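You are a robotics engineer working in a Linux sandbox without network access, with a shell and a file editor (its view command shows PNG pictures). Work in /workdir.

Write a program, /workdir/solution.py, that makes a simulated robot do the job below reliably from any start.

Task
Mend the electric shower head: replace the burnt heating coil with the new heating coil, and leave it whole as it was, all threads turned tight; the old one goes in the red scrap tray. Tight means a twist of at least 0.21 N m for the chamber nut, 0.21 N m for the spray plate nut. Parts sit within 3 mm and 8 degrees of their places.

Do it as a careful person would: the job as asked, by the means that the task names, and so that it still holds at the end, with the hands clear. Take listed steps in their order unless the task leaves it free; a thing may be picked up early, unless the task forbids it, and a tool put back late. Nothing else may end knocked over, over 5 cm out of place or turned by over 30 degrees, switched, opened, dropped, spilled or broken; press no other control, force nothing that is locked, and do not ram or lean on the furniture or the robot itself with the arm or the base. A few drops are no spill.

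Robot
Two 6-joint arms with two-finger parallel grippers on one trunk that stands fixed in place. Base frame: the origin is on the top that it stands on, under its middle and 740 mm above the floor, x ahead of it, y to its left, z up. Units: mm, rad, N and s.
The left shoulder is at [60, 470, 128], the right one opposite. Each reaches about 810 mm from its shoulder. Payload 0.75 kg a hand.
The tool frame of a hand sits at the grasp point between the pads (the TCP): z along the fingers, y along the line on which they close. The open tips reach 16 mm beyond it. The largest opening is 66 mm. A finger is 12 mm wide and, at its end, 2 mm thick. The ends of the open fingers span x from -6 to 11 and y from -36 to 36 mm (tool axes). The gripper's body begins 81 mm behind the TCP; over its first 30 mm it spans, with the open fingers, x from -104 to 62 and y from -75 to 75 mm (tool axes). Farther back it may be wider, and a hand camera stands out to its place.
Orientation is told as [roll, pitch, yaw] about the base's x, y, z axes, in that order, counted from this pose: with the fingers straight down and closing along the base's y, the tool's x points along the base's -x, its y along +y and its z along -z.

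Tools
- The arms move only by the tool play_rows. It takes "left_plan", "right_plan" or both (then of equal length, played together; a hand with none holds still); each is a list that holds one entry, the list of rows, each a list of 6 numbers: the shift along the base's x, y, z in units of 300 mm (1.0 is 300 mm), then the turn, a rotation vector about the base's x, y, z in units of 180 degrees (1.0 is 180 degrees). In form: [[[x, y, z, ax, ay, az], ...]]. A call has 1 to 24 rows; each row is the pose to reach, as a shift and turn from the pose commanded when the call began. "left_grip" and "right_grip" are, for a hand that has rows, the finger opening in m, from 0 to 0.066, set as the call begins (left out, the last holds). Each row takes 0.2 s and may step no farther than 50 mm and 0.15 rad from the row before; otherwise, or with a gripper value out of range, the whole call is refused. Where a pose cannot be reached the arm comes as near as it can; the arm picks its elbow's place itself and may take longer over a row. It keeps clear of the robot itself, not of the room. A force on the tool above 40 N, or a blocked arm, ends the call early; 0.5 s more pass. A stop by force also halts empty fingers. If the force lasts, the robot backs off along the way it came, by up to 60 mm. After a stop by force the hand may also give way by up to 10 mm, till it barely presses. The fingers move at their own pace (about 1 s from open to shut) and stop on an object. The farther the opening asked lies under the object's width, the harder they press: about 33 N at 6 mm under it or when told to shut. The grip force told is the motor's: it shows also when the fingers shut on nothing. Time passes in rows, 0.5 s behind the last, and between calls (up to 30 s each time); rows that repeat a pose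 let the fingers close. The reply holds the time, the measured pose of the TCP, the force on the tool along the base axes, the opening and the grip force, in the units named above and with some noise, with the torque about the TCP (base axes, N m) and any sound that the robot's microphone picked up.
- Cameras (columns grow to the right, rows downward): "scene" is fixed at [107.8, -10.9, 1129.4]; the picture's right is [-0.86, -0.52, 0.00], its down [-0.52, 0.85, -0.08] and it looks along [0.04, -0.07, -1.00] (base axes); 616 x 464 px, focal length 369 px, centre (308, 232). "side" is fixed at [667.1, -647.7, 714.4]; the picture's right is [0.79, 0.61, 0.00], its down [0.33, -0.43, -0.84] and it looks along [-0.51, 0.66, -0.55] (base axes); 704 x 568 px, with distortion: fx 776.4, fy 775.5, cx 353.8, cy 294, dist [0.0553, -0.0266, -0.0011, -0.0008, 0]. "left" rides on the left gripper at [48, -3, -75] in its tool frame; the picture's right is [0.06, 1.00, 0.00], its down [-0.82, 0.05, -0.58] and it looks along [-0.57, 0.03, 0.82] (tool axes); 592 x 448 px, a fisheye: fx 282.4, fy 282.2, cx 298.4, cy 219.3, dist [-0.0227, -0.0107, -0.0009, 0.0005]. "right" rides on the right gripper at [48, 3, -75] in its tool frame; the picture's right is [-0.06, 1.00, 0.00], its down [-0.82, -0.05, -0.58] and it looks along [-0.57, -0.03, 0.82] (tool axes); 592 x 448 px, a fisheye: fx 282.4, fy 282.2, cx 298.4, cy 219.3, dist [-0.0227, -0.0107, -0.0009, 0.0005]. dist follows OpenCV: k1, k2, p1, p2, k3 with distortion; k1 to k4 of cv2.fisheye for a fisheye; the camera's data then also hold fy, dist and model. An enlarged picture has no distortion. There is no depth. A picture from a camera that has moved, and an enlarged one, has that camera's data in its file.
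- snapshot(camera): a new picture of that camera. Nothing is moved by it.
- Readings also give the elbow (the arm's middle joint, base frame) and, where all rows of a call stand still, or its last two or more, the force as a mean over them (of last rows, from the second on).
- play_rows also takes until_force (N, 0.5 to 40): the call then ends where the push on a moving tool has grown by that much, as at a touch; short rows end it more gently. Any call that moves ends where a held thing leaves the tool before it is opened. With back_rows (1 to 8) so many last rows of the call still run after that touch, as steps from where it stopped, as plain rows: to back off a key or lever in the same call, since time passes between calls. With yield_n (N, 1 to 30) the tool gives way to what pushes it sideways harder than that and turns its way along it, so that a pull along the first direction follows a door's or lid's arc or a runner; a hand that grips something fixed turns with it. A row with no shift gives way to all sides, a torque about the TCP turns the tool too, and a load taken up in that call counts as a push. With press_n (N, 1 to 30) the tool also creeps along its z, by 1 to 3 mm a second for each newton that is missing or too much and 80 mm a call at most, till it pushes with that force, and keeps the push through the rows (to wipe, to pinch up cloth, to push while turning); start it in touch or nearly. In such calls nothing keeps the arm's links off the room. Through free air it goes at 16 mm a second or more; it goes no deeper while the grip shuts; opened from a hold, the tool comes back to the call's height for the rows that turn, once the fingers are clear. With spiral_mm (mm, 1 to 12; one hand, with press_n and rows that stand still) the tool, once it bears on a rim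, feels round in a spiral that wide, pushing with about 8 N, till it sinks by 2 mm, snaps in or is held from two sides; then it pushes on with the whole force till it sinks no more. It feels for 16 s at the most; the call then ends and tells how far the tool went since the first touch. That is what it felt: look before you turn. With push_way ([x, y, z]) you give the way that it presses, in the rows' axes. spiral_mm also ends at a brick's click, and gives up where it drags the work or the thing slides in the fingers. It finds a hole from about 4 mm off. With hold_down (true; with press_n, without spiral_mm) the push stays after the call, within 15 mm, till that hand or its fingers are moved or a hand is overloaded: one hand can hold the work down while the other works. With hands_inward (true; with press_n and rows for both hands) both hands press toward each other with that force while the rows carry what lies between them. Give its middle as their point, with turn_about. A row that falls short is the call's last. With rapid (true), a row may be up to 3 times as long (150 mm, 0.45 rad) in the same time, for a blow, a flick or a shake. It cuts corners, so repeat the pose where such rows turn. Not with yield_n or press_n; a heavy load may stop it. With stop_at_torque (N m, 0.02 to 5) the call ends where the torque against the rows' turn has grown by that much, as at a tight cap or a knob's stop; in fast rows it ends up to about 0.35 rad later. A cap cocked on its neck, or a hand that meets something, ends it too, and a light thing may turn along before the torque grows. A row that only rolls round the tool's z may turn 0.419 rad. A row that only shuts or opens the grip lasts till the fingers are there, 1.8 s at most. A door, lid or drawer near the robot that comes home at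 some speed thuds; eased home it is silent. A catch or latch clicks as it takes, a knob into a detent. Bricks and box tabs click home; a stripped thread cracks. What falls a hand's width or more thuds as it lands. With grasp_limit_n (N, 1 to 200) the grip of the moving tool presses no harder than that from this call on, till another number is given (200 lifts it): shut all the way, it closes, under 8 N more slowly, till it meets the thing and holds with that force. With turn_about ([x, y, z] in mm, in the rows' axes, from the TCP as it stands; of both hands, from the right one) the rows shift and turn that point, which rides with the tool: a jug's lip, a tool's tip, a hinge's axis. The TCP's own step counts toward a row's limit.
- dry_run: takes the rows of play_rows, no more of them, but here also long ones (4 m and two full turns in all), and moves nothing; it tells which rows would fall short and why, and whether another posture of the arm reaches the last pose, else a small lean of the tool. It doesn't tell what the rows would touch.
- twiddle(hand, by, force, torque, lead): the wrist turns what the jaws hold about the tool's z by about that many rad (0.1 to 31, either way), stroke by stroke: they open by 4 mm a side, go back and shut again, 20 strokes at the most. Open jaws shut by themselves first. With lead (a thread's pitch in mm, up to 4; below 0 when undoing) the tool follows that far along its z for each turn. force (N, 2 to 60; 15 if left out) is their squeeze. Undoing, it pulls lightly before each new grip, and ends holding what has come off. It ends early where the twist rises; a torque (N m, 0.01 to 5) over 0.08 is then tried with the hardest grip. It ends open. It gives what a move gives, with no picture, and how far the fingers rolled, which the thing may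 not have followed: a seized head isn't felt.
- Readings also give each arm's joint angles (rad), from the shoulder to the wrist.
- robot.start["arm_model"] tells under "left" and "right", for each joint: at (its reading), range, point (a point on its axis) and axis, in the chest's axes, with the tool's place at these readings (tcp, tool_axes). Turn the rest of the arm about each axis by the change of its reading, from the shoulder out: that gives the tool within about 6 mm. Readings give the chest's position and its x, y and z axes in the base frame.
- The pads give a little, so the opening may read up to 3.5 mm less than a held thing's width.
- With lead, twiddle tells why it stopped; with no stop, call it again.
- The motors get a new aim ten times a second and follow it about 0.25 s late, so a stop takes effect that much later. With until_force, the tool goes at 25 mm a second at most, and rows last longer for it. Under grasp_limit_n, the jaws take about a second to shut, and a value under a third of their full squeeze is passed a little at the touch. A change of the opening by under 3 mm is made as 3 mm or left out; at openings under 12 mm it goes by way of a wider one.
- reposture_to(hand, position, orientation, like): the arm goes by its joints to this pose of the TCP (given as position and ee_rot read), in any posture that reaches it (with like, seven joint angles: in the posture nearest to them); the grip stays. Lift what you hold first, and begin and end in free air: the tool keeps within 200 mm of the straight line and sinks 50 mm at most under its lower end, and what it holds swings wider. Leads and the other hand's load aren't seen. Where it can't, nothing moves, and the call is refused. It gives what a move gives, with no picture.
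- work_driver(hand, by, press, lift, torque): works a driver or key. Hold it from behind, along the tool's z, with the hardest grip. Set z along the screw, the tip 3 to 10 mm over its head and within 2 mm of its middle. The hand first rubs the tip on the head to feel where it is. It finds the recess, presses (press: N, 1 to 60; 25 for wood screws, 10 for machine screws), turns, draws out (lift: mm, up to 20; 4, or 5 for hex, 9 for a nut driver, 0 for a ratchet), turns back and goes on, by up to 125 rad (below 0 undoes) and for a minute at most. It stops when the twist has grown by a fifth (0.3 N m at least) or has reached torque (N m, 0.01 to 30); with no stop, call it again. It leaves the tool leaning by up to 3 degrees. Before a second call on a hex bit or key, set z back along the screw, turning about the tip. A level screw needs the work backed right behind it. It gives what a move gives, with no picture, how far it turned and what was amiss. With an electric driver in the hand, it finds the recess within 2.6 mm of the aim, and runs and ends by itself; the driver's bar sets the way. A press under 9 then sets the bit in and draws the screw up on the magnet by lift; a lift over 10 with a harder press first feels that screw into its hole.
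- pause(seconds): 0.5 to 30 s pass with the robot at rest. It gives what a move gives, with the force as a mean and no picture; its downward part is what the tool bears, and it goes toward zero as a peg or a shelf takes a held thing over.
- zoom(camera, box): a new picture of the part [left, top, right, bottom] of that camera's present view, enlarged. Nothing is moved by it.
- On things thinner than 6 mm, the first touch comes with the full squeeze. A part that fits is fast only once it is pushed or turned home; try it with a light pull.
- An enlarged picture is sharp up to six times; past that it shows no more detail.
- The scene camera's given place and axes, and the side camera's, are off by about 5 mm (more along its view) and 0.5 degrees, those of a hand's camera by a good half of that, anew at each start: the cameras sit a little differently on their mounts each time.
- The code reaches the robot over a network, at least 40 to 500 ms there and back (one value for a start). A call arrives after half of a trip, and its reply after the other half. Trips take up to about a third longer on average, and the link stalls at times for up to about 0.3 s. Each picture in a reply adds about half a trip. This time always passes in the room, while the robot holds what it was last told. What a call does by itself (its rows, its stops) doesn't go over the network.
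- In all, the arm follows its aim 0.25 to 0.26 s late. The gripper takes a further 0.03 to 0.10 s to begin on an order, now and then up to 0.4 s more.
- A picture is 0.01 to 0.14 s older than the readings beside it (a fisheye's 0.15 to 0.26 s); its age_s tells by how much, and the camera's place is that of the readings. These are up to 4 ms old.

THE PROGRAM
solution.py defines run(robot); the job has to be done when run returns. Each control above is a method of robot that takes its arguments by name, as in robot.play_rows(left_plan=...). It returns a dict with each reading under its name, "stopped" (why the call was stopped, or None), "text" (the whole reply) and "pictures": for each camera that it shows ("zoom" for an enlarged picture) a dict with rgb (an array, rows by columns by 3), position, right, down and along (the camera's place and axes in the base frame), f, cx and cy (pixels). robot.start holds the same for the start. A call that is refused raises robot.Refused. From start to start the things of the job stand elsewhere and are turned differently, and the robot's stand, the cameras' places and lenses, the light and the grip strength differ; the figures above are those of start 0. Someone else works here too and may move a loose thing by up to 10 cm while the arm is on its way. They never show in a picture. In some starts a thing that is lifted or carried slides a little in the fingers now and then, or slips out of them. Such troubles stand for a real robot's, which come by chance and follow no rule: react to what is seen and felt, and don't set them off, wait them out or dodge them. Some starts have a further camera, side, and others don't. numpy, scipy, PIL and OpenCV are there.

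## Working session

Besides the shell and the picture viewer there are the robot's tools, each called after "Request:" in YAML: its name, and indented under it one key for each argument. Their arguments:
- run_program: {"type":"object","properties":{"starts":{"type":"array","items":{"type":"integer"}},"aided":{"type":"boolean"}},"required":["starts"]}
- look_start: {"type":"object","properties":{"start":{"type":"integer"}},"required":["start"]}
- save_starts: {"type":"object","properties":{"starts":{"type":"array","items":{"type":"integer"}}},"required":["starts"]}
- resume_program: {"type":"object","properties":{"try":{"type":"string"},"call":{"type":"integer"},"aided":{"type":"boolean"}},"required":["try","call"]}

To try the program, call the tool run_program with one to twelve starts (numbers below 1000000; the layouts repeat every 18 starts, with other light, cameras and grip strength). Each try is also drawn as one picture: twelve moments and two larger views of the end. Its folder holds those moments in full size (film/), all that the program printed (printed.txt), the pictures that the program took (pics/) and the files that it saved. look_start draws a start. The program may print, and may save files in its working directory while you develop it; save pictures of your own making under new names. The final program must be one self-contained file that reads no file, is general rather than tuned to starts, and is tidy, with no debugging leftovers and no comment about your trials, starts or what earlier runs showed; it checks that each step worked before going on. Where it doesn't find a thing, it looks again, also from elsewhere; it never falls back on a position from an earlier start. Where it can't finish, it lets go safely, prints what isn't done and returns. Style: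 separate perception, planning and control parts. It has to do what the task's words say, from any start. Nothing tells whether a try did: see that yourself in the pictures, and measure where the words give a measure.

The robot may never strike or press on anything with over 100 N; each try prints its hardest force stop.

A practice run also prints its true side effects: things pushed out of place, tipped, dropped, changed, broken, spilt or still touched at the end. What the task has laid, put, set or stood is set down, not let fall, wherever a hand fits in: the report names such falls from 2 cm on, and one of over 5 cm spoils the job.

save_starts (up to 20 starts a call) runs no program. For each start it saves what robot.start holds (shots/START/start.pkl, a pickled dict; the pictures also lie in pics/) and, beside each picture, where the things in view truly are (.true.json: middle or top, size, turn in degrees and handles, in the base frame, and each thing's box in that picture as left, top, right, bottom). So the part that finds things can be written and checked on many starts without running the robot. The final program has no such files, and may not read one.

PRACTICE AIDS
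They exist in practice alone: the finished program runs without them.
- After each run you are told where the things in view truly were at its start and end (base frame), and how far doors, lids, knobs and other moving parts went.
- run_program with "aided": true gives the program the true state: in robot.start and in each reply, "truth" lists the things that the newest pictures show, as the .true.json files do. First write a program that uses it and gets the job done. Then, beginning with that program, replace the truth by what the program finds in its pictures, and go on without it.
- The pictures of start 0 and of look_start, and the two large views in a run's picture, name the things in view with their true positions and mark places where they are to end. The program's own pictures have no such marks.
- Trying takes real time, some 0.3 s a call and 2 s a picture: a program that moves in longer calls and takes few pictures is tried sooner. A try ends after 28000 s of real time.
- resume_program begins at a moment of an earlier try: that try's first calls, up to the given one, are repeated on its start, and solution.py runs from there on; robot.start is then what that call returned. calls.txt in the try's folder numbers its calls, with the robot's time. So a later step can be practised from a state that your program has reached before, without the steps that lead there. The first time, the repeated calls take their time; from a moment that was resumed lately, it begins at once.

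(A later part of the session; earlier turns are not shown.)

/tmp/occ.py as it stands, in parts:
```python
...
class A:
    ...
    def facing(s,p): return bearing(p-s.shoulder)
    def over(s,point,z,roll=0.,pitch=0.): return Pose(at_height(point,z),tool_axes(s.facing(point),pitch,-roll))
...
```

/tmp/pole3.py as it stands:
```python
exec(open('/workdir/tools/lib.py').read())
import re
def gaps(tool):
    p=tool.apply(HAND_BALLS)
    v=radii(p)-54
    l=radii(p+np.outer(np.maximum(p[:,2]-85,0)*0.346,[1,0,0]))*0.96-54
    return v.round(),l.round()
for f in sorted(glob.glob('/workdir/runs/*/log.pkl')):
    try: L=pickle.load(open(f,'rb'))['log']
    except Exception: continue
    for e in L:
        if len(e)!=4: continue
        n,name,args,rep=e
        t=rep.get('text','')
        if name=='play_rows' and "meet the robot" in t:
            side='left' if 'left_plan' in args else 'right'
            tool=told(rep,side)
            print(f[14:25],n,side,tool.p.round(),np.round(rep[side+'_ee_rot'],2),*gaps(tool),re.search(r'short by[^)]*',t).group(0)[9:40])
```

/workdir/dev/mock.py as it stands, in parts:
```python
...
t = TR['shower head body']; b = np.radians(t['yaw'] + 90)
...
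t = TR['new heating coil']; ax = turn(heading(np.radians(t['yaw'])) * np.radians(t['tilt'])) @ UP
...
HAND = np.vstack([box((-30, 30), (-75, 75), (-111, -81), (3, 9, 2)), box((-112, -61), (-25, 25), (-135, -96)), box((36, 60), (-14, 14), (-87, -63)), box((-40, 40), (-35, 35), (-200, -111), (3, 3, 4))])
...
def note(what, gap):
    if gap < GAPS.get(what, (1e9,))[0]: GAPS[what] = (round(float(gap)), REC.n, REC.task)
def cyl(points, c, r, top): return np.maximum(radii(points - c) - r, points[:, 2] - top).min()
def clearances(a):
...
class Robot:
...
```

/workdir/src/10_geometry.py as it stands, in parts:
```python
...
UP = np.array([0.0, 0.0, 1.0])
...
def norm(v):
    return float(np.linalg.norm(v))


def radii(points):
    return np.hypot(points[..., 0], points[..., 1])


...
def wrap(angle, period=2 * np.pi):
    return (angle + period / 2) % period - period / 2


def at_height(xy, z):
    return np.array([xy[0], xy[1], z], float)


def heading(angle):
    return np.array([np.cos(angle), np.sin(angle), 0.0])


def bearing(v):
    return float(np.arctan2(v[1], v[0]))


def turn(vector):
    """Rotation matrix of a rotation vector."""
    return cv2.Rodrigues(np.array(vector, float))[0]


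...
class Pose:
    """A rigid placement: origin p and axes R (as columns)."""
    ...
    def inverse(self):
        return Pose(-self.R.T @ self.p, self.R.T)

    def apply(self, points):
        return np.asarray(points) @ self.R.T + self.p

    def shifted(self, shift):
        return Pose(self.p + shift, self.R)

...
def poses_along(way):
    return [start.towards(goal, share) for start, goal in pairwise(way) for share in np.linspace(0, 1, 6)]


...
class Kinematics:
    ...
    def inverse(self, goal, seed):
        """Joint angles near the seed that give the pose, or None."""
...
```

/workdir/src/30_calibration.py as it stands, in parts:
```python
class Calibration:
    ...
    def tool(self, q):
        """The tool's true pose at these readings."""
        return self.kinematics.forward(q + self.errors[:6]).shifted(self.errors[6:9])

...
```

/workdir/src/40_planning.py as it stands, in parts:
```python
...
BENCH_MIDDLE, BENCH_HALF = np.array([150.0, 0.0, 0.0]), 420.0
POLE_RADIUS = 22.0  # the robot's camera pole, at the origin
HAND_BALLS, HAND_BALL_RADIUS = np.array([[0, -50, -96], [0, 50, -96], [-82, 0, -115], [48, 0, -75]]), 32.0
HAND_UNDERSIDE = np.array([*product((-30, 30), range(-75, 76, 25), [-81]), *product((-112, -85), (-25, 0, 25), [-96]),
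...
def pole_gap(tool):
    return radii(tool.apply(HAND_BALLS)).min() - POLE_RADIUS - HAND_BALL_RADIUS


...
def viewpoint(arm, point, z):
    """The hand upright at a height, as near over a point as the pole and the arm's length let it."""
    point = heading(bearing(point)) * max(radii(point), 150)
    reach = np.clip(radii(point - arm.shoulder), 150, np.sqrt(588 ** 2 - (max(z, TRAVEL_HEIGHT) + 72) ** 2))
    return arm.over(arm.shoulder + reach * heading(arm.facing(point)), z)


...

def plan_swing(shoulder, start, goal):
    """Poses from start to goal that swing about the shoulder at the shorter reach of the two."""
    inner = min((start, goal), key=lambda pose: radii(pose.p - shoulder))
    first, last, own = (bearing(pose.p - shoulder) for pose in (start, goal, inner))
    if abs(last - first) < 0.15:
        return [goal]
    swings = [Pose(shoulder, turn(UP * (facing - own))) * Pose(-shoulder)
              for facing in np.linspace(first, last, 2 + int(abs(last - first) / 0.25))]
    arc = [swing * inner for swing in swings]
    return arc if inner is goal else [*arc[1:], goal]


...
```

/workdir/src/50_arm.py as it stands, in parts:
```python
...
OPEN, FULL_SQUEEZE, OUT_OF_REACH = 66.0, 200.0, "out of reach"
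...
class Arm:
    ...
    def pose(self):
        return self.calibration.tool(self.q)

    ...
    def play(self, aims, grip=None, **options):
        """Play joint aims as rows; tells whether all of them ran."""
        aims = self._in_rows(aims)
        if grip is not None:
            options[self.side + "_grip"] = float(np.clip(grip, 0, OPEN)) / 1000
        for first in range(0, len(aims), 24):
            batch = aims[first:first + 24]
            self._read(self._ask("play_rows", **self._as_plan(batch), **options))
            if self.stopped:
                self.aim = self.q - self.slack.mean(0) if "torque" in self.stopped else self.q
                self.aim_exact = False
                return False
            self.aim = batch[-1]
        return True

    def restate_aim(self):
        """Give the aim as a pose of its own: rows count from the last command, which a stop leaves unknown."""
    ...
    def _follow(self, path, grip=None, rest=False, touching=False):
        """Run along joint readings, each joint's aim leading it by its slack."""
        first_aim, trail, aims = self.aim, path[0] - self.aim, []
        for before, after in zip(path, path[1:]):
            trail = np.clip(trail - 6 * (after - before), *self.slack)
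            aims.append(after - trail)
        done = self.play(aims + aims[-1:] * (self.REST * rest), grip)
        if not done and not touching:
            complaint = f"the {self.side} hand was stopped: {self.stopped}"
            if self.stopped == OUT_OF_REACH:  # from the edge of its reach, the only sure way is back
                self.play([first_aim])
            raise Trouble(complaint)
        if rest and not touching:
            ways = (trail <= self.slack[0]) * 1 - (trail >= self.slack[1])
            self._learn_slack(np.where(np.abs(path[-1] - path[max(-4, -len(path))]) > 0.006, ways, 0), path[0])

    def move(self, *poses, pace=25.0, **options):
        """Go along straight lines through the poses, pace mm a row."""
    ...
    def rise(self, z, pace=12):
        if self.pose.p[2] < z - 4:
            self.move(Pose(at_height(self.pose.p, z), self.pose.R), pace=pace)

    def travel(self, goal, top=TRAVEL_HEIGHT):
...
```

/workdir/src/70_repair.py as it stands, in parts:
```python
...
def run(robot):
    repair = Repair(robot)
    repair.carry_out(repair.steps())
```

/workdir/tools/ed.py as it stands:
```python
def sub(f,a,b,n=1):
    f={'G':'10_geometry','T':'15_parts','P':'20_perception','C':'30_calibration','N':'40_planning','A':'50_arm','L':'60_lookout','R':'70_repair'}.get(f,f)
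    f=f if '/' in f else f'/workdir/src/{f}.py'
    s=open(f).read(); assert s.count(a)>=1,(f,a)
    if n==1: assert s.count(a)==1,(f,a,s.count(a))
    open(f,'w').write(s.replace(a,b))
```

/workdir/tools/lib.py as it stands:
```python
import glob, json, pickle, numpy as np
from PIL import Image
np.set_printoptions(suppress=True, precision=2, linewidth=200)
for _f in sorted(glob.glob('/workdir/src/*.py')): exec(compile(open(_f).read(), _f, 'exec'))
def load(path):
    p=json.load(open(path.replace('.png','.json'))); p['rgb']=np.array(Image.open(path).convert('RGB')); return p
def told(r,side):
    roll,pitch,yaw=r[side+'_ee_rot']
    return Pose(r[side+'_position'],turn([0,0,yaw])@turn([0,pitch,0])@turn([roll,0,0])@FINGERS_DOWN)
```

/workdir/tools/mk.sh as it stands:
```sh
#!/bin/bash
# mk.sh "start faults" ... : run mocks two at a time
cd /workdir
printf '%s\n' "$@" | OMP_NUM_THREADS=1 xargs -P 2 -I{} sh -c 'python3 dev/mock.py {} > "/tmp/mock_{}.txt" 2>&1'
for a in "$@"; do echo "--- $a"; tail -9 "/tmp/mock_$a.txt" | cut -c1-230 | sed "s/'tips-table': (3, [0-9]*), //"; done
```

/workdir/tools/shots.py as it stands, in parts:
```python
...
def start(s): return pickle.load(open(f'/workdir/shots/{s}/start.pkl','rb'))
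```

```bash
cd /workdir; cp -r src old/src_045; grep -n "POLE_RADIUS\|pole_gap" -r src dev/mock.py; python3 - <<'E'
exec(open('/workdir/tools/ed.py').read())
sub('N',"POLE_RADIUS = 22.0  # the robot's camera pole, at the origin\n",
        "POLE, POLE_RADIUS = Pose(85 * UP, turn([0, -0.333, 0])), 22.0  # the robot's camera pole, which leans back\n")
sub('N','''    return radii(tool.apply(HAND_BALLS)).min() - POLE_RADIUS - HAND_BALL_RADIUS
''','''    return radii((POLE.inverse() * tool).apply(HAND_BALLS)).min() - POLE_RADIUS - HAND_BALL_RADIUS


def off_pole(shoulder, tool):
    """A tool pose, drawn in toward the shoulder as far as it takes to keep off the pole."""
    inward = heading(bearing(shoulder - tool.p))
    return max((tool.shifted(step * inward) for step in range(0, 100, 5)), key=lambda pose: min(pole_gap(pose), 12))
''')
sub('N','''    point = heading(bearing(point)) * max(radii(point), 150)
''','''    under_pole = np.array([min(point[0], 0), 0, 0])
    point = under_pole + heading(bearing(point - under_pole)) * max(radii(point - under_pole), 150)
''')
sub('A','''            self.move(Pose(at_height(self.pose.p, z), self.pose.R), pace=pace)
''','''            self.move(off_pole(self.shoulder, Pose(at_height(self.pose.p, z), self.pose.R)), pace=pace)
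''')
sub('A','''                self.aim = self.q - self.slack.mean(0) if "torque" in self.stopped else self.q
''','''                trailing = "torque" in self.stopped or self.stopped == OUT_OF_REACH
                self.aim = self.q - self.slack.mean(0) if trailing else self.q
''')
sub('A','''            if self.stopped == OUT_OF_REACH:  # from the edge of its reach, the only sure way is back
                self.play([first_aim])
''','''            if self.stopped == OUT_OF_REACH and self.play([first_aim]):  # from there, the only sure way is back
                self.restate_aim()
''')
E
sed -i 's/    l=radii(p+np.outer.*/    l=np.array([pole_gap(tool)])/' /tmp/pole3.py; python3 /tmp/pole3.py | awk '!s[$1 $4 $5]++' | cut -c1-150; sed -n 1,181p dev/mock.py | cut -c1-200
```

```text
src/40_planning.py:8:POLE_RADIUS = 22.0  # the robot's camera pole, at the origin
src/40_planning.py:76:def pole_gap(tool):
src/40_planning.py:77:    return radii(tool.apply(HAND_BALLS)).min() - POLE_RADIUS - HAND_BALL_RADIUS
src/40_planning.py:144:    if min(map(pole_gap, poses_along([start, *way]))) > min(15, pole_gap(start) - 3, pole_gap(goal) - 3):
src/40_planning.py:160:               key=lambda poses: min(25, *map(pole_gap, poses)))
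src/40_planning.py:184:    return sorted(ways, key=lambda way: min(map(pole_gap, poses_along(way))) < 18)
dev/mock.py:193:    if len(w) != len(plan_swing(sh, a, b)): DETOURS.append(REC.n); say('  (mock) DETOUR', a.p, b.p, round(min(map(pole_gap, poses_along([a, *plan_swing(sh, a, b)])))), round(pole_gap(a)), round(pole_gap(b)), round(min(map(pole_gap, poses_along([a, *w])))))
018_start0/ 312 left [185. 496. 112.] [-0.06 -0.08  0.29] [436. 517. 528. 449.] [449.] 14.0 mm and 0.0 rad
018_start3/ 43 right [ 53.  19. 170.] [ 0.04 -0.03  3.01] [ 42.   2. -12.  50.] [1.] 0.0 mm and 0.401 rad
018_start3/ 56 right [ 54.  20. 183.] [-0.16  0.03  1.59] [ 37. -29.  57.  -4.] [1.] 3.0 mm and 0.035 rad
018_start3/ 306 left [ 31. 101.  93.] [ 0.04 -0.   -1.77] [ 60.  66. -30.  99.] [1.] 8.0 mm and 0.0 rad
026_start2/ 86 right [  26. -330.   96.] [0.03 0.08 1.  ] [306. 244. 213. 312.] [225.] 7.0 mm and 0.052 rad
026_start2/ 98 right [  29. -334.  108.] [0.02 0.09 0.87] [314. 242. 226. 312.] [240.] 8.0 mm and 0.07 rad
026_start2/ 110 right [  30. -335.  108.] [0.02 0.09 0.88] [316. 244. 228. 314.] [242.] 9.0 mm and 0.07 rad
026_start8/ 83 right [   7. -150.  110.] [-0.25  0.13  1.4 ] [ 91.  87.  -3. 131.] [9.] 5.0 mm and 0.157 rad
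026_start8/ 107 right [   5. -151.  110.] [-0.25  0.12  1.4 ] [ 92.  90.  -1. 133.] [9.] 2.0 mm and 0.052 rad
044_start49 103 left [-42. 101. 184.] [ 0.06 -0.04 -1.33] [ 79.  62. -15. 106.] [-5.] 4.0 mm and 0.07 rad
045_start49 112 left [-57. 126. 182.] [ 0.07 -0.02 -1.86] [128.  63.  48. 128.] [-0.] 0.0 mm and 0.227 rad
045_start49 142 left [-61. 126. 156.] [ 0.07 -0.03 -1.79] [128.  66.  46. 130.] [0.] 0.0 mm and 0.262 rad
045_start49 157 left [-41.  80. 166.] [0.   0.37 2.86] [ 96.  43. 137.  25.] [-4.] 9.0 mm and 0.0 rad
045_start49 159 left [-43.  74. 168.] [0.11 0.35 2.89] [ 97.  43. 137.  26.] [-4.] 11.0 mm and 0.0 rad
045_start49 164 left [-43.  71. 172.] [0.16 0.36 2.89] [ 97.  44. 137.  26.] [-3.] 8.0 mm and 0.0 rad
"""mock.py start [fault ...]: a crude kinematic stand-in for the robot, with perception from the true state."""
import sys, os, glob, json, pickle, numpy as np
S = int(sys.argv[1]); FAULTS = sys.argv[2:]
os.makedirs('/tmp/mock/' + '_'.join(sys.argv[1:]), exist_ok=True); os.chdir('/tmp/mock/' + '_'.join(sys.argv[1:]))
for f in glob.glob('state_*'): os.remove(f)
for _f in sorted(glob.glob('/workdir/src/*.py')): exec(compile(open(_f).read(), _f, 'exec'))
rng = np.random.default_rng(S)
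START = pickle.load(open(f'/workdir/shots/{S}/start.pkl', 'rb')); TR = {}
for f in glob.glob(f'/workdir/shots/{S}/pics/*.true.json'):
    d = json.load(open(f))
    for t in (d if isinstance(d, list) else d.get('things', d.get('truth', []))): TR[t['name']] = t
t = TR['shower head body']; b = np.radians(t['yaw'] + 90)
class W:
    head = upright(np.array(t['centre']) - 23 * heading(b), 0, b); home = head
    on = {p: p.top for p in (*COVERS, OLD_COIL)}  # top heights on the stud
    off = {}; held = {}; fast = True; tight = {}
    tray = upright(TR['red scrap tray']['centre'], 0, np.radians(TR['red scrap tray']['yaw'] + 90 * (TR['red scrap tray']['size'][1] > TR['red scrap tray']['size'][0])))
t = TR['new heating coil']; ax = turn(heading(np.radians(t['yaw'])) * np.radians(t['tilt'])) @ UP
W.off[NEW_COIL] = Pose(np.array(t['centre']) + 20 * ax, turn_onto(UP, ax))
def pose_of(part):
    if part is BODY: return W.head * upright([0, 0], 52)
    if part in W.on: return W.head * upright([0, 0], W.on[part])
    if part in W.off: return W.off[part]
    for a in R.arms.values():
        if a.part is part: return a.pose * a.rel
def box(x, y, z, n=(3, 3, 3)): return np.stack(np.meshgrid(*[np.linspace(*r, k) for r, k in zip((x, y, z), n)]), -1).reshape(-1, 3)
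HAND = np.vstack([box((-30, 30), (-75, 75), (-111, -81), (3, 9, 2)), box((-112, -61), (-25, 25), (-135, -96)), box((36, 60), (-14, 14), (-87, -63)), box((-40, 40), (-35, 35), (-200, -111), (3, 3, 4))]
class MArm:
    def __init__(s, side):
        s.side = side; s.k = Kinematics(START['arm_model'][side], np.array(START['chest position'])); s.q = s.k.zero.copy(); s.aim = s.q - Arm.SLACK.mean(0)
        s.width = s.order = 66.0; s.part = None; s.grips = None; s.twist = 0; s.mount = s.k.home.inverse() * View(START['pictures'][side]).pose; s.pose = s.k.forward(s.q); s.pulls = 0
    def points(s):
        _, P, _ = s.k.chain(s.q)
        return s.pose.apply(HAND), np.vstack([np.linspace(P[1], P[2], 8), np.linspace(P[2], P[4], 8)])
class Refused(Exception): pass
GAPS = {}
def note(what, gap):
    if gap < GAPS.get(what, (1e9,))[0]: GAPS[what] = (round(float(gap)), REC.n, REC.task)
def cyl(points, c, r, top): return np.maximum(radii(points - c) - r, points[:, 2] - top).min()
def clearances(a):
    hand, links = a.points(); oh, ol = R.arms['left' if a.side == 'right' else 'right'].points()
    tips = a.pose.apply(box((-6, 6), (-a.width / 2 - 3, a.width / 2 + 3), (-60, 14), (2, 2, 4)))
    if REC.n % 1: return
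    note('hand-pole', cyl(hand, np.zeros(3), 22, 1200)); note('hand-table', hand[:, 2].min()); note('tips-table', tips[:, 2].min())
    note('hand-hand', cKDTree(oh).query(np.vstack([hand, tips]))[0].min()); note('hand-links', cKDTree(ol).query(hand)[0].min() - 35)
    note('hand-head', min(cyl(hand, W.head.p, 60, W.on.get(PLATE, W.on.get(BOWL, 52))), cyl(hand, W.head.p, 15, 130)))
    for p, x in W.off.items():
        note('hand-parked', cyl(hand, x.p, p.radius, x.p[2]))
        if radii(a.pose.p - x.p) > 30: note('tips-parked', cyl(tips, x.p, p.radius, x.p[2]))
        if isinstance(a.part, Part): note('load-parked', max(radii(pose_of(a.part).p - x.p) - p.radius - a.part.radius, pose_of(a.part).p[2] - a.part.height - x.p[2]))
        if a.grips == 'head': note('head-parked', radii(W.head.p - x.p) - 60 - p.radius); note('pipe-parked', radii(W.head.apply([106, 0, 0]) - x.p) - 13 - p.radius)
    if a.grips == 'head':
        for l in (0, 80, 106): note('carried-pole', radii(W.head.apply([l, 0, 0])) - (60 if l == 0 else 13) - 35)
    if radii(a.pose.p - W.head.p) > 75 and a.grips != 'pipe': note('tips-head', cyl(tips, W.head.p, 60, W.on.get(PLATE, W.on.get(BOWL, 52))))
    note('q5', abs(a.q[4]) if a.pose.p[2] < 100 else 9); note('q6 margin*100', 100 * (3.05 - abs(a.q[5])))
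class Robot:
    Refused = Refused; start = START
    def __init__(s): s.arms = {x: MArm(x) for x in ('left', 'right')}; s.t = 0; s.n = 0
    def reply(s, **k):
        r = dict(stopped=None, text='', time_s=s.t, pictures={}); s.t += 0.8; s.n += 1
        for x, a in s.arms.items():
            M = a.pose.R @ FINGERS_DOWN
            r.update({x + '_position': a.pose.p.round(1).tolist(), x + '_ee_rot': np.round([np.arctan2(M[2, 1], M[2, 2]), -np.arcsin(M[2, 0]), np.arctan2(M[1, 0], M[0, 0])], 3).tolist(), x + '_force':
                      x + '_joint angles': np.insert(a.q * a.k.signs, 2, 0).round(3).tolist(), x + '_width': a.width, x + '_ft_torque': (a.twist * a.pose.axis).tolist()})
        return {**r, **k}
    def release(s, a):
        if a.grips == 'head': W.head = upright(W.head.p, 0, W.head.yaw)
        if a.part:
            p, x = a.part, pose_of(a.part); a.part = None
            if radii(x.p - W.head.p) < 5 and x.p[2] - p.mouth < STUD_TIP: W.on[p] = p.top + p.thread + (p is NEW_COIL); say('  (mock) on the stud', p.name, 'falls %.0f' % (x.p[2] - W.on[p]))
            else:
                ax = UP if x.tilt < 0.6 else unit(at_height(x.axis, 0)); mid = x.apply([0, 0, -p.height / 2]); floor = 4 * (radii(mid - W.tray.p) < 50)
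                z = floor + (p.height / 2 if ax is UP else p.radius); W.off[p] = Pose(at_height(mid, z) + ax * p.height / 2, turn_onto(UP, ax)); say('  (mock) on the table', p.name, 'falls %.0f tilt %
        a.grips = None
    def close(s, a):
        if a.grips or a.part: return
        p, a.width = a.pose.p, 0.0
        if norm(p - W.head.apply([96, 0, 36])) < 10: a.grips, a.width = 'pipe', 24
        elif radii(p - W.head.p) < 10 and a.pose.axis[2] > -0.5 and abs(p[2] - 117) < 8: a.grips, a.width = 'stud', 5
        elif radii(p - W.head.p) < 8 and PLATE_NUT not in W.on and abs(p[2] - max([104.5, *W.on.values()]) - 17.5) < 3 and not any(o.grips == 'pipe' for o in s.arms.values()): a.grips, a.width, a.rel 
        elif radii(p - W.head.p) < 8 and W.on.get(PLATE_NUT, 0) and not any(o.grips == 'pipe' for o in s.arms.values()): a.grips, a.width, a.rel = 'head', 27, a.pose.inverse() * W.head
        else:
            for part in sorted([*W.on, *W.off], key=lambda part: -pose_of(part).p[2]):
                x = pose_of(part); local = x.inverse().apply(p)
                if radii(local) < 7 and -25 < local[2] < 14:
                    a.width = part.width - 1
                    if part in W.on and (part.thread and W.on[part] <= part.top + part.thread or part in (OLD_COIL, NEW_COIL) and W.fast): a.grips = part; a.z0 = a.k.forward(a.aim).p[2]
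                    else: s.pick(a, part)
                    break
    def pick(s, a, part):
        a.rel = a.pose.inverse() * pose_of(part); a.part, a.grips = part, None; W.on.pop(part, None); W.off.pop(part, None)
    def go(s, a, aim, opts):
        before, q0 = a.pose, a.q; a.aim = aim; a.q = np.clip(a.q, aim + Arm.SLACK[0], aim + Arm.SLACK[1]); a.pose = a.k.forward(a.q); a.twist = 0.05 * np.sign(a.q[5] - q0[5]) if abs(a.q[5] - q0[5]) > 
        if a.grips == 'head': W.head = a.pose * a.rel
        if isinstance(a.grips, Part) and a.grips.thread:
            n = a.grips; z = W.on[n] + (a.q[5] - q0[5]) / 2 / np.pi; W.on[n] = min(max(z, n.top), n.top + n.thread)
            if z < n.top - 0.001:
                W.tight[n] = min(W.tight.get(n, 0) + 0.05, 0.5); a.twist = -0.05 - W.tight[n]
                if 'stop_at_torque' in opts: out['stopped'] = 'the torque grew'
            if a.pose.p[2] > n.top + n.thread + n.hold + 6 and W.on[n] >= n.top + n.thread - 0.01: s.pick(a, n); a.rel = a.pose.inverse() * upright(W.head.p, a.pose.p[2] - n.hold)
        if a.grips is OLD_COIL and a.k.forward(aim).p[2] > a.z0 + 12: W.fast = False; out['heard'] = 'pop'
        if abs(a.width - 19) < 1 and NEW_COIL in W.on and not W.fast and a.k.forward(aim).p[2] < 65: W.fast = True; W.on[NEW_COIL] = 65; out['heard'] = 'snap'
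        clearances(a)
        return out
    def play_rows(s, **k):
        out = {}
        for x, a in s.arms.items():
            if x + '_plan' not in k: continue
            rows = k[x + '_plan'][0]; origin = last = a.k.forward(a.aim)
            assert 1 <= len(rows) <= 24; json.dumps(k)
            if x + '_grip' in k:
                a.order = k[x + '_grip'] * 1000
                if a.order < 1: s.close(a)
                else: s.release(a); a.width = a.order
            for i, r in enumerate(rows):
                P = Pose(origin.p + 300 * np.array(r[:3]), turn(np.pi * np.array(r[3:])) @ origin.R); v = turn_vector(P.R @ last.R.T)
                assert norm(P.p - last.p) <= 50 and (norm(v) <= 0.15 or norm(v) <= 0.419 and angle_between(P.axis, last.axis) < 1e-3 and norm(P.p - last.p) < 1), ('row too long', norm(P.p - last.p), n
                q = a.k.inverse(P, a.aim); last = P
                if not a.k.allows(q, -0.0): say('  (mock) OUT OF REACH', P.p, q); out['text'] = 'out of reach'; break
                if cyl(P.apply(HAND), np.zeros(3), 22, 1200) < 0: say('  (mock) MEETS THE POLE', P.p); print('MEETS THE POLE', REC.n, REC.task); out['text'] = 'out of reach'; break
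                if np.abs(q - a.aim).max() > 0.45: say('  (mock) JOINT JUMP', q - a.aim)
                out.update(s.go(a, q, k)); s.t += 0.2
                for f in FAULTS:
                    kind, _, n = f.partition('@'); n, *xy = n.split(',')
                    if int(n) <= REC.n and i == len(rows) // 2:
                        if kind == 'stop': out['stopped'] = 'force'
                        elif kind == 'slip' and a.part: s.release(a); a.width = 0; out['stopped'] = 'the held thing has left'
                        elif kind == 'fling' and a.part and 'grasp_limit_n' not in k and a.pose.p[2] > 60 and (len(xy) < 3 or xy[2] in a.part.name):
                            p = a.part; s.release(a); a.width = 0; out['stopped'] = 'the held thing has left'; W.on.pop(p, None); W.off[p] = upright(W.head.p + [float(xy[0]), float(xy[1]), 0], p.heigh
                        elif kind == 'move' and W.off:
                            p = list(W.off)[rng.integers(len(W.off))]; W.off[p] = W.off[p].shifted(80 * heading(rng.uniform(-3, 3)))
                        elif kind == 'coil' and NEW_COIL in W.off: W.off[NEW_COIL] = upright([float(xy[0]), float(xy[1])], 40)
                        elif kind == 'head': W.head = W.head.shifted(70 * heading(rng.uniform(-1, 1)))
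                        else: continue
                        FAULTS.remove(f); say('  (mock) FAULT', f)
                if out.get('stopped'): a.aim = a.q; break
        return s.reply(**out)
    def dry_run(s, **k):
        for x, a in s.arms.items():
            if x + '_plan' not in k: continue
            origin = a.k.forward(a.aim); assert len(k[x + '_plan'][0]) <= 24
            for r in k[x + '_plan'][0]:
                P = Pose(origin.p + 300 * np.array(r[:3]), turn(np.pi * np.array(r[3:])) @ origin.R); H = P.apply(HAND)
                if norm(r[3:]) > 0.9: say('  (mock) LONG TURN', norm(r[3:]))
                if cyl(H, np.zeros(3), 22, 1200) < 0 or cyl(H, a.k.points[1], 85, 150) < 0: return dict(stopped=None, text='would fall short')
        return dict(stopped=None, text='every row is in reach')
    def reposture_to(s, hand, position, orientation, like):
        a = s.arms[hand]; r, p, y = orientation
        s.go(a, a.k.inverse(Pose(position, turn([0, 0, y]) @ turn([0, p, 0]) @ turn([r, 0, 0]) @ FINGERS_DOWN), a.k.angles(like)), {}); s.t += 1
        return s.reply()
    def picture(s, camera):
        p = dict(START['pictures'][camera])
        if camera != 'scene': c = s.arms[camera].pose * s.arms[camera].mount; p.update(position=c.p, right=c.R[:, 0], down=c.R[:, 1], along=c.R[:, 2])
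        return p
    def snapshot(s, camera): return dict(stopped=None, text='', pictures={camera: s.picture(camera)})
    def zoom(s, camera, box):
        p = s.picture(camera); p.setdefault('fy', p['f'])
        assert 0 <= box[0] < box[2] <= p['rgb'].shape[1] and 0 <= box[1] < box[3] <= p['rgb'].shape[0], box
        k = min(6, 512 / max(box[2] - box[0], box[3] - box[1]))
        p.update(f=p['f'] * k, fy=p['fy'] * k, cx=(p['cx'] - box[0]) * k, cy=(p['cy'] - box[1]) * k, rgb=np.zeros((int((box[3] - box[1]) * k), int((box[2] - box[0]) * k), 3), np.uint8))
        return dict(stopped=None, text='', pictures={'zoom': p})
_vi = View.__init__
def _init(s, picture): _vi(s, picture); s.true = s.pose
View.__init__ = _init
def believed(view, x): return view.pose * view.true.inverse() * x
def sees(view, p): return bool(view.shows(view.project(believed(view, Pose(p)).p)))
def covered(part): return part in W.on and any(W.on.get(p) for p in {CHAMBER_NUT: [BOWL], CHAMBER: [BOWL], BOWL: [PLATE]}.get(part, [CHAMBER] * (part in (OLD_COIL, NEW_COIL)))) or part is BODY and BOW
def find_part(view, part, guess, reach, rise=0.0, tilt=0.005):
    x = pose_of(part)
    if covered(part) or not sees(view, x.p): return None
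    x = believed(view, x)
    if radii(view.levelled(x.p, guess.p[2]) - guess.p) > reach + 1 or abs(x.p[2] - guess.p[2]) > rise + 8 or x.tilt > 0.3: return None
    return x.shifted(rng.normal(0, 0.2, 3))
def match_holes(view, holes, guess, reach):
    x = find_part(view, PLATE, guess, reach)
    if x: x = pose_of(PLATE); return x, holes.points, view.project(believed(view, x).apply(holes.points))
def find_tip(view, guess): return view.levelled(believed(view, upright(W.head.p, STUD_TIP)).p, STUD_TIP) if PLATE_NUT not in W.on else None
def find_heads(view, *a): return [W.head.p + rng.normal(0, 4, 3) * [1, 1, 0]] * sees(view, W.head.p)
def find_pipe(views, stud): return W.head.yaw if sees(views[0], W.head.apply([100, 0, 30])) else None
def find_tray(view, *a): return W.tray if all(sees(view, p) for p in W.tray.apply(circle(70, 25, 8))) else None
def find_places(view, part, *a): return [at_height(W.off[part].apply([0, 0, -20]), 20)] if part in W.off and sees(view, W.off[part].p) else []
```

```bash
cd /workdir; python3 - <<'E'
s=open('dev/mock.py').read()
s=s.replace("cyl(hand, np.zeros(3), 22, 1200)","poled(hand)").replace("cyl(P.apply(HAND), np.zeros(3), 22, 1200)","poled(P.apply(HAND))").replace("cyl(H, np.zeros(3), 22, 1200)","poled(H)")
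s=s.replace("def clearances(a):","def poled(points): return radii(POLE.inverse().apply(points)).min() - 22 - 5\ndef clearances(a):")
s=s.replace("note('hand-table'","note('links-pole', poled(links) - 30); note('hand-table'")
open('dev/mock.py','w').write(s)
E
sed -n 183,215p dev/mock.py | cut -c1-240
```

```text
def fit_coil(views, middle): return W.off[NEW_COIL] if NEW_COIL in W.off and radii(W.off[NEW_COIL].apply([0, 0, -20]) - middle) < 30 else None
_bare = bare_table
def bare_table(view, points, step):
    if view.pose.p[2] > 900:
        return _bare(view, points, step) & (radii(points - W.head.p) > 70)
    return (np.abs(points[..., 0] - 115) < 175) & (np.abs(points[..., 1]) < 390) & (radii(points - W.head.p) > 70) & (radii(points - W.tray.p) > 85) & (radii(points - np.array(TR.get('spare coil board', TR['new heating coil'])['centre'])) >
exec(compile(open('/workdir/dev/dev.py').read(), '/workdir/dev/dev.py', 'exec'))
exec(os.environ.get('SET', ''))
_arc = plan_arc; DETOURS = []
def plan_arc(sh, a, b):
    w = _arc(sh, a, b)
    if len(w) != len(plan_swing(sh, a, b)): DETOURS.append(REC.n); say('  (mock) DETOUR', a.p, b.p, round(min(map(pole_gap, poses_along([a, *plan_swing(sh, a, b)])))), round(pole_gap(a)), round(pole_gap(b)), round(min(map(pole_gap, poses_al
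    return w
R = Robot(); run(R); print('detours', DETOURS)
print(S, 'calls', REC.n, 't %.0f' % R.t, 'home miss %.0f' % radii(W.head.p - W.home.p), 'on', len(W.on), 'off', [p.name for p in W.off], 'tight', list(W.tight.values()))
print('   ', {k: v[:2] for k, v in GAPS.items() if v[0] < 15 and k not in ('q5',)})
```

```bash
cd /workdir; python3 - <<'E'
s=open('dev/mock.py').read()
s=s.replace("R = Robot(); run(R)","""_off = off_pole
def off_pole(sh, t):
    r = _off(sh, t)
    if norm(r.p - t.p) > 0: DETOURS.append(('rise', REC.n, round(norm(r.p - t.p))))
    return r
_carry = plan_carry
def plan_carry(arm, start, goal, z):
    w = _carry(arm, start, goal, z); even = (arm.facing(goal.p) - arm.facing(start.p) - wrap(goal.yaw - start.yaw)) / 2
    DETOURS.append(('carry', round(wrap(w[0].yaw - arm.over(start.p, z, even).yaw), 1), round(min(map(pole_gap, w))), start.p[:2].round().tolist())); return w
R = Robot(); run(R)""")
open('dev/mock.py','w').write(s)
E
tools/mk.sh $(seq 0 17) | grep -v "is tight\|mended" | cut -c1-200
```

```text
--- 0
detours [('carry', 0.0, 133, [228.0, 52.0]), ('carry', 0.0, 133, [195.0, -10.0])]
0 calls 571 t 1141 home miss 1 on 6 off ['burnt coil'] tight [0.35, 0.35]
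    {'hand-hand': (9, 383), 'hand-head': (7, 308)}
--- 1
detours [('carry', 0.0, 96, [102.0, 134.0]), ('carry', 0.0, 95, [160.0, 11.0])]
1 calls 574 t 1159 home miss 1 on 6 off ['burnt coil'] tight [0.35, 0.35]
    {'hand-hand': (7, 386), 'hand-head': (8, 309)}
--- 2
detours [('carry', 0.0, 75, [135.0, 7.0]), ('carry', 0.0, 74, [160.0, 10.0])]
2 calls 656 t 1319 home miss 1 on 6 off ['burnt coil'] tight [0.35, 0.35]
    {'hand-hand': (7, 467), 'hand-head': (8, 390)}
--- 3
detours [('carry', 0.0, 74, [48.0, 149.0]), ('carry', 0.0, 74, [160.0, 10.0])]
3 calls 575 t 1168 home miss 0 on 6 off ['burnt coil'] tight [0.35, 0.35]
    {'hand-hand': (7, 386), 'hand-head': (8, 309), 'load-parked': (14, 153)}
--- 4
detours [('carry', 0.0, 92, [145.0, 102.0]), ('carry', 0.0, 92, [160.0, 10.0])]
4 calls 595 t 1202 home miss 0 on 6 off ['burnt coil'] tight [0.35, 0.35]
    {'hand-hand': (8, 406), 'hand-head': (8, 330)}
--- 5
detours [('carry', 0.0, 84, [135.0, -22.0]), ('carry', 0.0, 84, [160.0, 10.0])]
5 calls 581 t 1176 home miss 0 on 6 off ['burnt coil'] tight [0.35, 0.35]
    {'hand-hand': (7, 393), 'hand-head': (8, 317)}
--- 6
detours [('carry', 0.0, 99, [161.0, -16.0]), ('carry', 0.0, 99, [161.0, 10.0])]
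6 calls 597 t 1189 home miss 1 on 6 off ['burnt coil'] tight [0.35, 0.35]
    {'hand-hand': (8, 409), 'hand-head': (8, 332)}
--- 7
detours [('carry', 0.0, 137, [225.0, 76.0]), ('carry', 0.0, 137, [195.0, -11.0])]
7 calls 572 t 1153 home miss 0 on 6 off ['burnt coil'] tight [0.35, 0.35]
    {'hand-hand': (9, 405), 'hand-head': (7, 309)}
--- 8
detours [('carry', 0.0, 96, [152.0, 95.0]), ('carry', 0.0, 96, [160.0, 10.0])]
8 calls 596 t 1206 home miss 0 on 6 off ['burnt coil'] tight [0.35, 0.35]
    {'hand-hand': (9, 407), 'hand-head': (8, 331)}
--- 9
detours [('carry', 0.0, 100, [167.0, 1.0]), ('carry', 0.0, 100, [168.0, 10.0])]
9 calls 575 t 1161 home miss 0 on 6 off ['burnt coil'] tight [0.35, 0.35]
    {'hand-hand': (9, 406), 'hand-head': (8, 310), 'hand-parked': (8, 225)}
--- 10
detours [('carry', 0.0, 92, [152.0, 29.0]), ('carry', 0.0, 92, [160.0, 10.0])]
10 calls 575 t 1167 home miss 0 on 6 off ['burnt coil'] tight [0.35, 0.35]
    {'hand-hand': (7, 387), 'hand-head': (8, 311)}
--- 11
detours [('carry', 0.0, 99, [139.0, 93.0]), ('carry', 0.0, 99, [160.0, 10.0])]
11 calls 595 t 1202 home miss 1 on 6 off ['burnt coil'] tight [0.35, 0.35]
    {'hand-hand': (6, 406), 'hand-head': (8, 330)}
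--- 12
detours [('carry', 0.0, 112, [174.0, 32.0]), ('carry', 0.0, 112, [175.0, 10.0])]
12 calls 574 t 1158 home miss 0 on 6 off ['burnt coil'] tight [0.35, 0.35]
    {'hand-hand': (9, 406), 'hand-head': (8, 310)}
--- 13
detours [('carry', 0.0, 136, [210.0, 23.0]), ('carry', 0.0, 136, [195.0, -10.0])]
13 calls 572 t 1150 home miss 0 on 6 off ['burnt coil'] tight [0.35, 0.35]
    {'hand-hand': (9, 383), 'hand-head': (13, 309)}
--- 14
detours [('carry', 0.0, 72, [53.0, 145.0]), ('carry', 0.0, 72, [160.0, 10.0])]
14 calls 595 t 1210 home miss 0 on 6 off ['burnt coil'] tight [0.35, 0.35]
    {'hand-hand': (7, 405), 'hand-head': (8, 329)}
--- 15
detours [('carry', 0.0, 92, [141.0, 47.0]), ('carry', 0.0, 92, [160.0, 10.0])]
15 calls 574 t 1153 home miss 0 on 6 off ['burnt coil'] tight [0.35, 0.35]
    {'hand-hand': (8, 386), 'hand-head': (8, 310)}
--- 16
detours [('carry', 0.0, 79, [144.0, 16.0]), ('carry', 0.0, 79, [161.0, 10.0])]
16 calls 575 t 1171 home miss 0 on 6 off ['burnt coil'] tight [0.35, 0.35]
    {'hand-hand': (8, 387), 'hand-head': (8, 310), 'load-parked': (14, 154)}
--- 17
detours [('carry', 0.0, 137, [226.0, 11.0]), ('carry', 0.0, 137, [195.0, -10.0])]
17 calls 653 t 1319 home miss 0 on 6 off ['burnt coil'] tight [0.35, 0.35]
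    {'hand-hand': (9, 485), 'hand-head': (7, 389)}
```

```bash
cd /workdir; tools/mk.sh "17 coil@360,-42,91" "13 coil@66,-42,91" "13 coil@66,-60,70" "13 coil@300,-20,75" "1 coil@66,10,-90" "1 coil@66,-50,-80" "3 coil@66,-70,-60" "3 coil@320,-40,-70" "4 coil@330,30,-70" "4 coil@66,70,-40" "0 coil@66,-80,110" "7 coil@320,-75,60" | grep -v "is tight" | sed "s/('carry'[^)]*)\(, \)\?//g" | cut -c1-200
```

```text
--- 17 coil@360,-42,91
While trying to fit the new coil: the new coil isn't to be seen
MEETS THE POLE 400 fit the new coil
While trying to fetch the new coil: the left hand was stopped: out of reach
The shower head is mended.
detours [('rise', 426, 15), ]
17 calls 728 t 1455 home miss 0 on 6 off ['burnt coil'] tight [0.35, 0.35]
    {'hand-pole': (2, 426), 'hand-hand': (9, 560), 'hand-head': (13, 465)}
--- 13 coil@66,-42,91
The shower head is mended.
detours [('rise', 287, 15), 288, ]
13 calls 590 t 1193 home miss 1 on 6 off ['burnt coil'] tight [0.35, 0.35]
    {'hand-pole': (2, 287), 'hand-hand': (9, 422), 'hand-head': (7, 326)}
--- 13 coil@66,-60,70
The shower head is mended.
detours [278, ('rise', 286, 10), 287, ]
13 calls 588 t 1192 home miss 1 on 6 off ['burnt coil'] tight [0.35, 0.35]
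    {'hand-pole': (5, 286), 'hand-hand': (9, 420), 'hand-head': (12, 324)}
--- 13 coil@300,-20,75
The shower head is mended.
detours []
13 calls 572 t 1150 home miss 0 on 6 off ['burnt coil'] tight [0.35, 0.35]
    {'hand-hand': (9, 383), 'hand-head': (13, 309)}
--- 1 coil@66,10,-90
The shower head is mended.
detours []
1 calls 598 t 1218 home miss 1 on 6 off ['burnt coil'] tight [0.35, 0.35]
    {'hand-pole': (4, 287), 'hand-hand': (7, 410), 'hand-head': (8, 333)}
--- 1 coil@66,-50,-80
While trying to fit the new coil: the right hand was stopped: out of reach
MEETS THE POLE 359 fit the new coil
MEETS THE POLE 362 fit the new coil
While trying to fit the new coil: the right hand was stopped: out of reach
MEETS THE POLE 365 fit the new coil
Not done: fit the new coil; put the chamber back; put the chamber nut back; tighten the chamber nut; put the spreader bowl back; put the spray plate back; put the spray plate nut back; tighten the spr
detours [('rise', 290, 25), ('rise', 293, 30), ('rise', 301, 30), ('rise', 324, 10), ('rise', 327, 10), ('rise', 335, 10), ('rise', 338, 10), ('rise', 341, 10), ('rise', 344, 10), ('rise', 347, 
1 calls 368 t 780 home miss 136 on 0 off ['spray plate nut', 'spray plate', 'spreader bowl', 'chamber nut', 'chamber', 'burnt coil', 'new coil'] tight []
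    {'hand-pole': (2, 301), 'hand-hand': (10, 172)}
--- 3 coil@66,-70,-60
MEETS THE POLE 299 fit the new coil
While trying to fit the new coil: the right hand was stopped: out of reach
MEETS THE POLE 303 fit the new coil
The shower head is mended.
detours [82, 277, 281, ('rise', 289, 5), ]
3 calls 727 t 1455 home miss 0 on 6 off ['burnt coil'] tight [0.35, 0.35]
    {'hand-pole': (2, 299), 'hand-hand': (7, 538), 'hand-head': (8, 461), 'tips-parked': (9, 366), 'load-parked': (11, 366)}
--- 3 coil@320,-40,-70
The shower head is mended.
detours []
3 calls 575 t 1168 home miss 0 on 6 off ['burnt coil'] tight [0.35, 0.35]
    {'hand-hand': (7, 386), 'hand-head': (8, 309), 'load-parked': (14, 153)}
--- 4 coil@330,30,-70
The shower head is mended.
detours []
4 calls 595 t 1202 home miss 0 on 6 off ['burnt coil'] tight [0.35, 0.35]
    {'hand-hand': (8, 406), 'hand-head': (8, 330)}
--- 4 coil@66,70,-40
The shower head is mended.
detours []
4 calls 595 t 1204 home miss 0 on 6 off ['burnt coil'] tight [0.35, 0.35]
    {'hand-pole': (10, 83), 'hand-hand': (7, 406), 'hand-head': (8, 330), 'tips-head': (10, 83)}
--- 0 coil@66,-80,110
While trying to fit the new coil: the left hand was stopped: out of reach
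MEETS THE POLE 331 fit the new coil
MEETS THE POLE 334 fit the new coil
While trying to fit the new coil: the left hand was stopped: out of reach
MEETS THE POLE 337 fit the new coil
Not done: fit the new coil; put the chamber back; put the chamber nut back; tighten the chamber nut; put the spreader bowl back; put the spray plate back; put the spray plate nut back; tighten the spr
detours [81, 278, 282, ('rise', 290, 35), ('rise', 293, 35), ('rise', 301, 35), ('rise', 304, 35), ('rise', 307, 35), ('rise', 310, 35), ('rise', 313, 35), ('rise', 316, 35), ('rise', 319, 35), 
0 calls 340 t 691 home miss 71 on 0 off ['spray plate nut', 'spray plate', 'spreader bowl', 'chamber nut', 'chamber', 'burnt coil', 'new coil'] tight []
    {'hand-pole': (6, 301), 'hand-hand': (10, 182)}
--- 7 coil@320,-75,60
The shower head is mended.
detours []
7 calls 572 t 1153 home miss 0 on 6 off ['burnt coil'] tight [0.35, 0.35]
    {'hand-hand': (9, 405), 'hand-head': (7, 309)}
```

```bash
cd /workdir; awk -F'[][ ]' '$2>=276 && $2<=305' "/tmp/mock/0_coil@66,-80,110/trace.txt" | cut -c1-210 | head -60
```

```text
[277 586s] fit_coil((view,view) [-80.0 110.0 20.0]) = <-80.0 110.0 40.0 y0 t0.0>
[278 587s]   (mock) DETOUR [-80. 150. 190.] [194.9 -10.  190. ] 6 29 152 29
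[281 594s] find_part(view spray plate <194.9 -10.0 116.0 y0 t0.0> 12)
[281 594s] find_part(view spreader bowl <194.9 -10.0 101.0 y0 t0.0> 12)
[281 594s] find_part(view body <194.9 -10.0 52.0 y0 t0.0> 12) = <195.0 -9.9 52.1 y106 t0.0>
[281 594s] find_tip(view [195.0 -9.9 128.0]) = [194.9 -10.0 128.0]
[282 595s]   (mock) DETOUR [195.   -9.9 190. ] [-80. 150. 190.] 6 152 29 29
[285 602s] find_part(view new coil <-80.0 110.0 40.0 y0 t0.0> 18 4) = <-79.8 109.8 39.6 y0 t0.0>
[286 602s] can_reach(L <-80.0 150.0 144.0 y69 t0.0> <-79.8 109.8 78.6 y69 t0.0> <-79.8 109.8 46.6 y69 t0.0>) = True
[287 607s] reach(L <-80.0 150.0 144.0 y69 t0.0> <-79.8 109.8 78.6 y69 t0.0> <-79.8 109.8 46.6 y69 t0.0>) miss [0.0 -0.0 -0.0]
[289 609s] clasp(L 32 20) L@<-79.7 109.8 46.6 y69 t0.0> w31 
[290 611s] >thread_on(L)
[290 611s]   (mock) MEETS THE POLE [-74.7 120.6 135.2]
[291 612s]   <play_rows> ['out of reach'] thread_on
[293 615s] restate_aim(L) L@<-80.3 105.4 77.0 y69 t1.4> w31
[293 615s] !thread_on the left hand was stopped: out of reach
[293 615s] ##### TROUBLE the left hand was stopped: out of reach
[293 615s] >unload(R)
[293 615s] unload
[293 615s] let_go(R) R@<299.9 -470.0 320.0 y180 t0.0> w66
[293 615s] >unload(L)
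[293 615s] free_spot(L 19 [127.5 230.0 64.0] [194.9 -10.0 0.0] .. 80) = [-114.0 320.0 0.0]
[293 615s] >set_down(L [-114.0 320.0 0.0])
[293 615s]   (mock) MEETS THE POLE [-77.  114.8 135. ]
[294 616s]   <play_rows> ['out of reach'] unload/set_down
[296 619s] restate_aim(L) L@<-80.3 105.4 77.0 y69 t1.4> w31
[296 619s] !set_down the left hand was stopped: out of reach
[300 624s] unload
[300 624s]   (mock) on the table new coil falls 0 tilt 1
[301 625s] let_go(L) L@<-80.3 105.4 47.0 y69 t1.4> w66
[301 625s]   (mock) MEETS THE POLE [-75.3 119.4 137.1]
[302 627s]   <play_rows> ['out of reach']
[304 630s] restate_aim(L) L@<-80.3 105.4 47.0 y69 t1.4> w66
[304 630s] ===== 9 fit the new coil
[304 630s] let_go(R) R@<299.9 -470.0 320.0 y180 t0.0> w66
[304 630s] let_go(R) R@<299.9 -470.0 320.0 y180 t0.0> w66
[304 630s]   (mock) MEETS THE POLE [-75.3 119.4 137.1]
[305 632s]   <play_rows> ['out of reach']
```

```bash
cd /workdir; python3 - <<'E'
exec(open('/workdir/tools/ed.py').read())
sub('N','''

def off_pole(shoulder, tool):
    """A tool pose, drawn in toward the shoulder as far as it takes to keep off the pole."""
    inward = heading(bearing(shoulder - tool.p))
    return max((tool.shifted(step * inward) for step in range(0, 100, 5)), key=lambda pose: min(pole_gap(pose), 12))
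''','')
sub('N','''def plan_swing(shoulder, start, goal):
''','''def plan_rise(shoulder, start, z):
    """Poses up to a height: straight up, or first in toward the shoulder as far as it takes to keep off the pole."""
    inward, lift = heading(bearing(shoulder - start.p)), z - start.p[2]
    ways = [[start.shifted(lift * UP)]]
    ways += [[start.shifted(step * inward + up * UP) for up in (min(step, lift) / 2, lift)] for step in range(10, 90, 10)]
    return max(ways, key=lambda way: min(20, *map(pole_gap, poses_along([start, *way])[1:])))


def plan_swing(shoulder, start, goal):
''')
sub('A','''            self.move(off_pole(self.shoulder, Pose(at_height(self.pose.p, z), self.pose.R)), pace=pace)
''','''            self.move(*plan_rise(self.shoulder, self.pose, z), pace=pace)
''')
s=open('dev/mock.py').read()
s=s.replace("""_off = off_pole
def off_pole(sh, t):
    r = _off(sh, t)
    if norm(r.p - t.p) > 0: DETOURS.append(('rise', REC.n, round(norm(r.p - t.p))))
""","""_off = plan_rise
def plan_rise(sh, t, z):
    r = _off(sh, t, z)
    if len(r) > 1: DETOURS.append(('rise', REC.n, round(radii(r[0].p - t.p))))
""")
open('dev/mock.py','w').write(s)
E
awk 'length>120' src/*; tools/mk.sh "17 coil@360,-42,91" "13 coil@66,-42,91" "13 coil@66,-60,70" "13 coil@200,-20,75" "1 coil@66,10,-90" "1 coil@66,-50,-80" "3 coil@66,-70,-60" "3 coil@200,-40,-70" "4 coil@200,30,-70" "0 coil@66,-80,110" "7 coil@200,-75,60" "7 coil@66,-100,40" | grep -v "is tight" | sed "s/('carry'[^)]*)\(, \)\?//g" | cut -c1-200
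```

```text
    ways += [[start.shifted(step * inward + up * UP) for up in (min(step, lift) / 2, lift)] for step in range(10, 90, 10)]
--- 17 coil@360,-42,91
While trying to fit the new coil: the new coil isn't to be seen
MEETS THE POLE 400 fit the new coil
While trying to fetch the new coil: the left hand was stopped: out of reach
The shower head is mended.
detours [('rise', 426, 30), ]
17 calls 728 t 1455 home miss 0 on 6 off ['burnt coil'] tight [0.35, 0.35]
    {'hand-pole': (3, 400), 'hand-hand': (9, 560), 'hand-head': (13, 465)}
--- 13 coil@66,-42,91
The shower head is mended.
detours [('rise', 287, 30), 288, ]
13 calls 590 t 1193 home miss 1 on 6 off ['burnt coil'] tight [0.35, 0.35]
    {'hand-pole': (11, 282), 'hand-hand': (9, 422), 'hand-head': (7, 326)}
--- 13 coil@66,-60,70
The shower head is mended.
detours [278, ('rise', 286, 30), 287, ]
13 calls 588 t 1192 home miss 1 on 6 off ['burnt coil'] tight [0.35, 0.35]
    {'hand-pole': (10, 78), 'hand-hand': (9, 420), 'hand-head': (12, 324)}
--- 13 coil@200,-20,75
MEETS THE POLE 301 fit the new coil
While trying to fit the new coil: the left hand was stopped: out of reach
The shower head is mended.
detours [('rise', 298, 40), ('rise', 302, 80), ]
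13 calls 652 t 1299 home miss 1 on 6 off ['burnt coil'] tight [0.35, 0.35]
    {'hand-pole': (0, 301), 'hand-hand': (9, 484), 'hand-head': (7, 388)}
--- 1 coil@66,10,-90
The shower head is mended.
detours [('rise', 286, 10), ]
1 calls 598 t 1219 home miss 1 on 6 off ['burnt coil'] tight [0.35, 0.35]
    {'hand-pole': (10, 285), 'hand-hand': (7, 410), 'hand-head': (8, 333)}
--- 1 coil@66,-50,-80
The shower head is mended.
detours [('rise', 289, 10), ('rise', 290, 30), ]
1 calls 602 t 1235 home miss 1 on 6 off ['burnt coil'] tight [0.35, 0.35]
    {'hand-pole': (10, 282), 'hand-hand': (7, 414), 'hand-head': (8, 337)}
--- 3 coil@66,-70,-60
MEETS THE POLE 299 fit the new coil
While trying to fit the new coil: the right hand was stopped: out of reach
MEETS THE POLE 303 fit the new coil
The shower head is mended.
detours [82, 277, 281, ('rise', 289, 20), ]
3 calls 727 t 1456 home miss 0 on 6 off ['burnt coil'] tight [0.35, 0.35]
    {'hand-pole': (2, 299), 'hand-hand': (7, 538), 'hand-head': (8, 461), 'tips-parked': (9, 366), 'load-parked': (11, 366)}
--- 3 coil@200,-40,-70
MEETS THE POLE 311 fit the new coil
While trying to fit the new coil: the right hand was stopped: out of reach
MEETS THE POLE 315 fit the new coil
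The shower head is mended.
detours [('rise', 301, 30), ]
3 calls 739 t 1481 home miss 0 on 6 off ['burnt coil'] tight [0.35, 0.35]
    {'hand-pole': (2, 311), 'hand-hand': (7, 550), 'hand-head': (8, 473), 'tips-parked': (9, 378), 'load-parked': (11, 378)}
--- 4 coil@200,30,-70
The shower head is mended.
detours []
4 calls 624 t 1258 home miss 1 on 6 off ['burnt coil'] tight [0.35, 0.35]
    {'hand-pole': (14, 318), 'hand-hand': (7, 435), 'hand-head': (8, 359)}
--- 0 coil@66,-80,110
The shower head is mended.
detours [81, 278, 282, ('rise', 290, 50), ]
0 calls 572 t 1147 home miss 1 on 6 off ['burnt coil'] tight [0.35, 0.35]
    {'hand-pole': (9, 274), 'hand-hand': (9, 384), 'hand-head': (12, 309)}
--- 7 coil@200,-75,60
The shower head is mended.
detours [286, 290, ('rise', 298, 20), ]
7 calls 599 t 1223 home miss 1 on 6 off ['burnt coil'] tight [0.35, 0.35]
    {'hand-pole': (6, 299), 'hand-hand': (8, 432), 'hand-head': (7, 336)}
--- 7 coil@66,-100,40
The shower head is mended.
detours [80, 276, 280, ('rise', 288, 80), ]
7 calls 588 t 1199 home miss 1 on 6 off ['burnt coil'] tight [0.35, 0.35]
    {'hand-pole': (5, 288), 'hand-hand': (9, 421), 'hand-head': (13, 326)}
```

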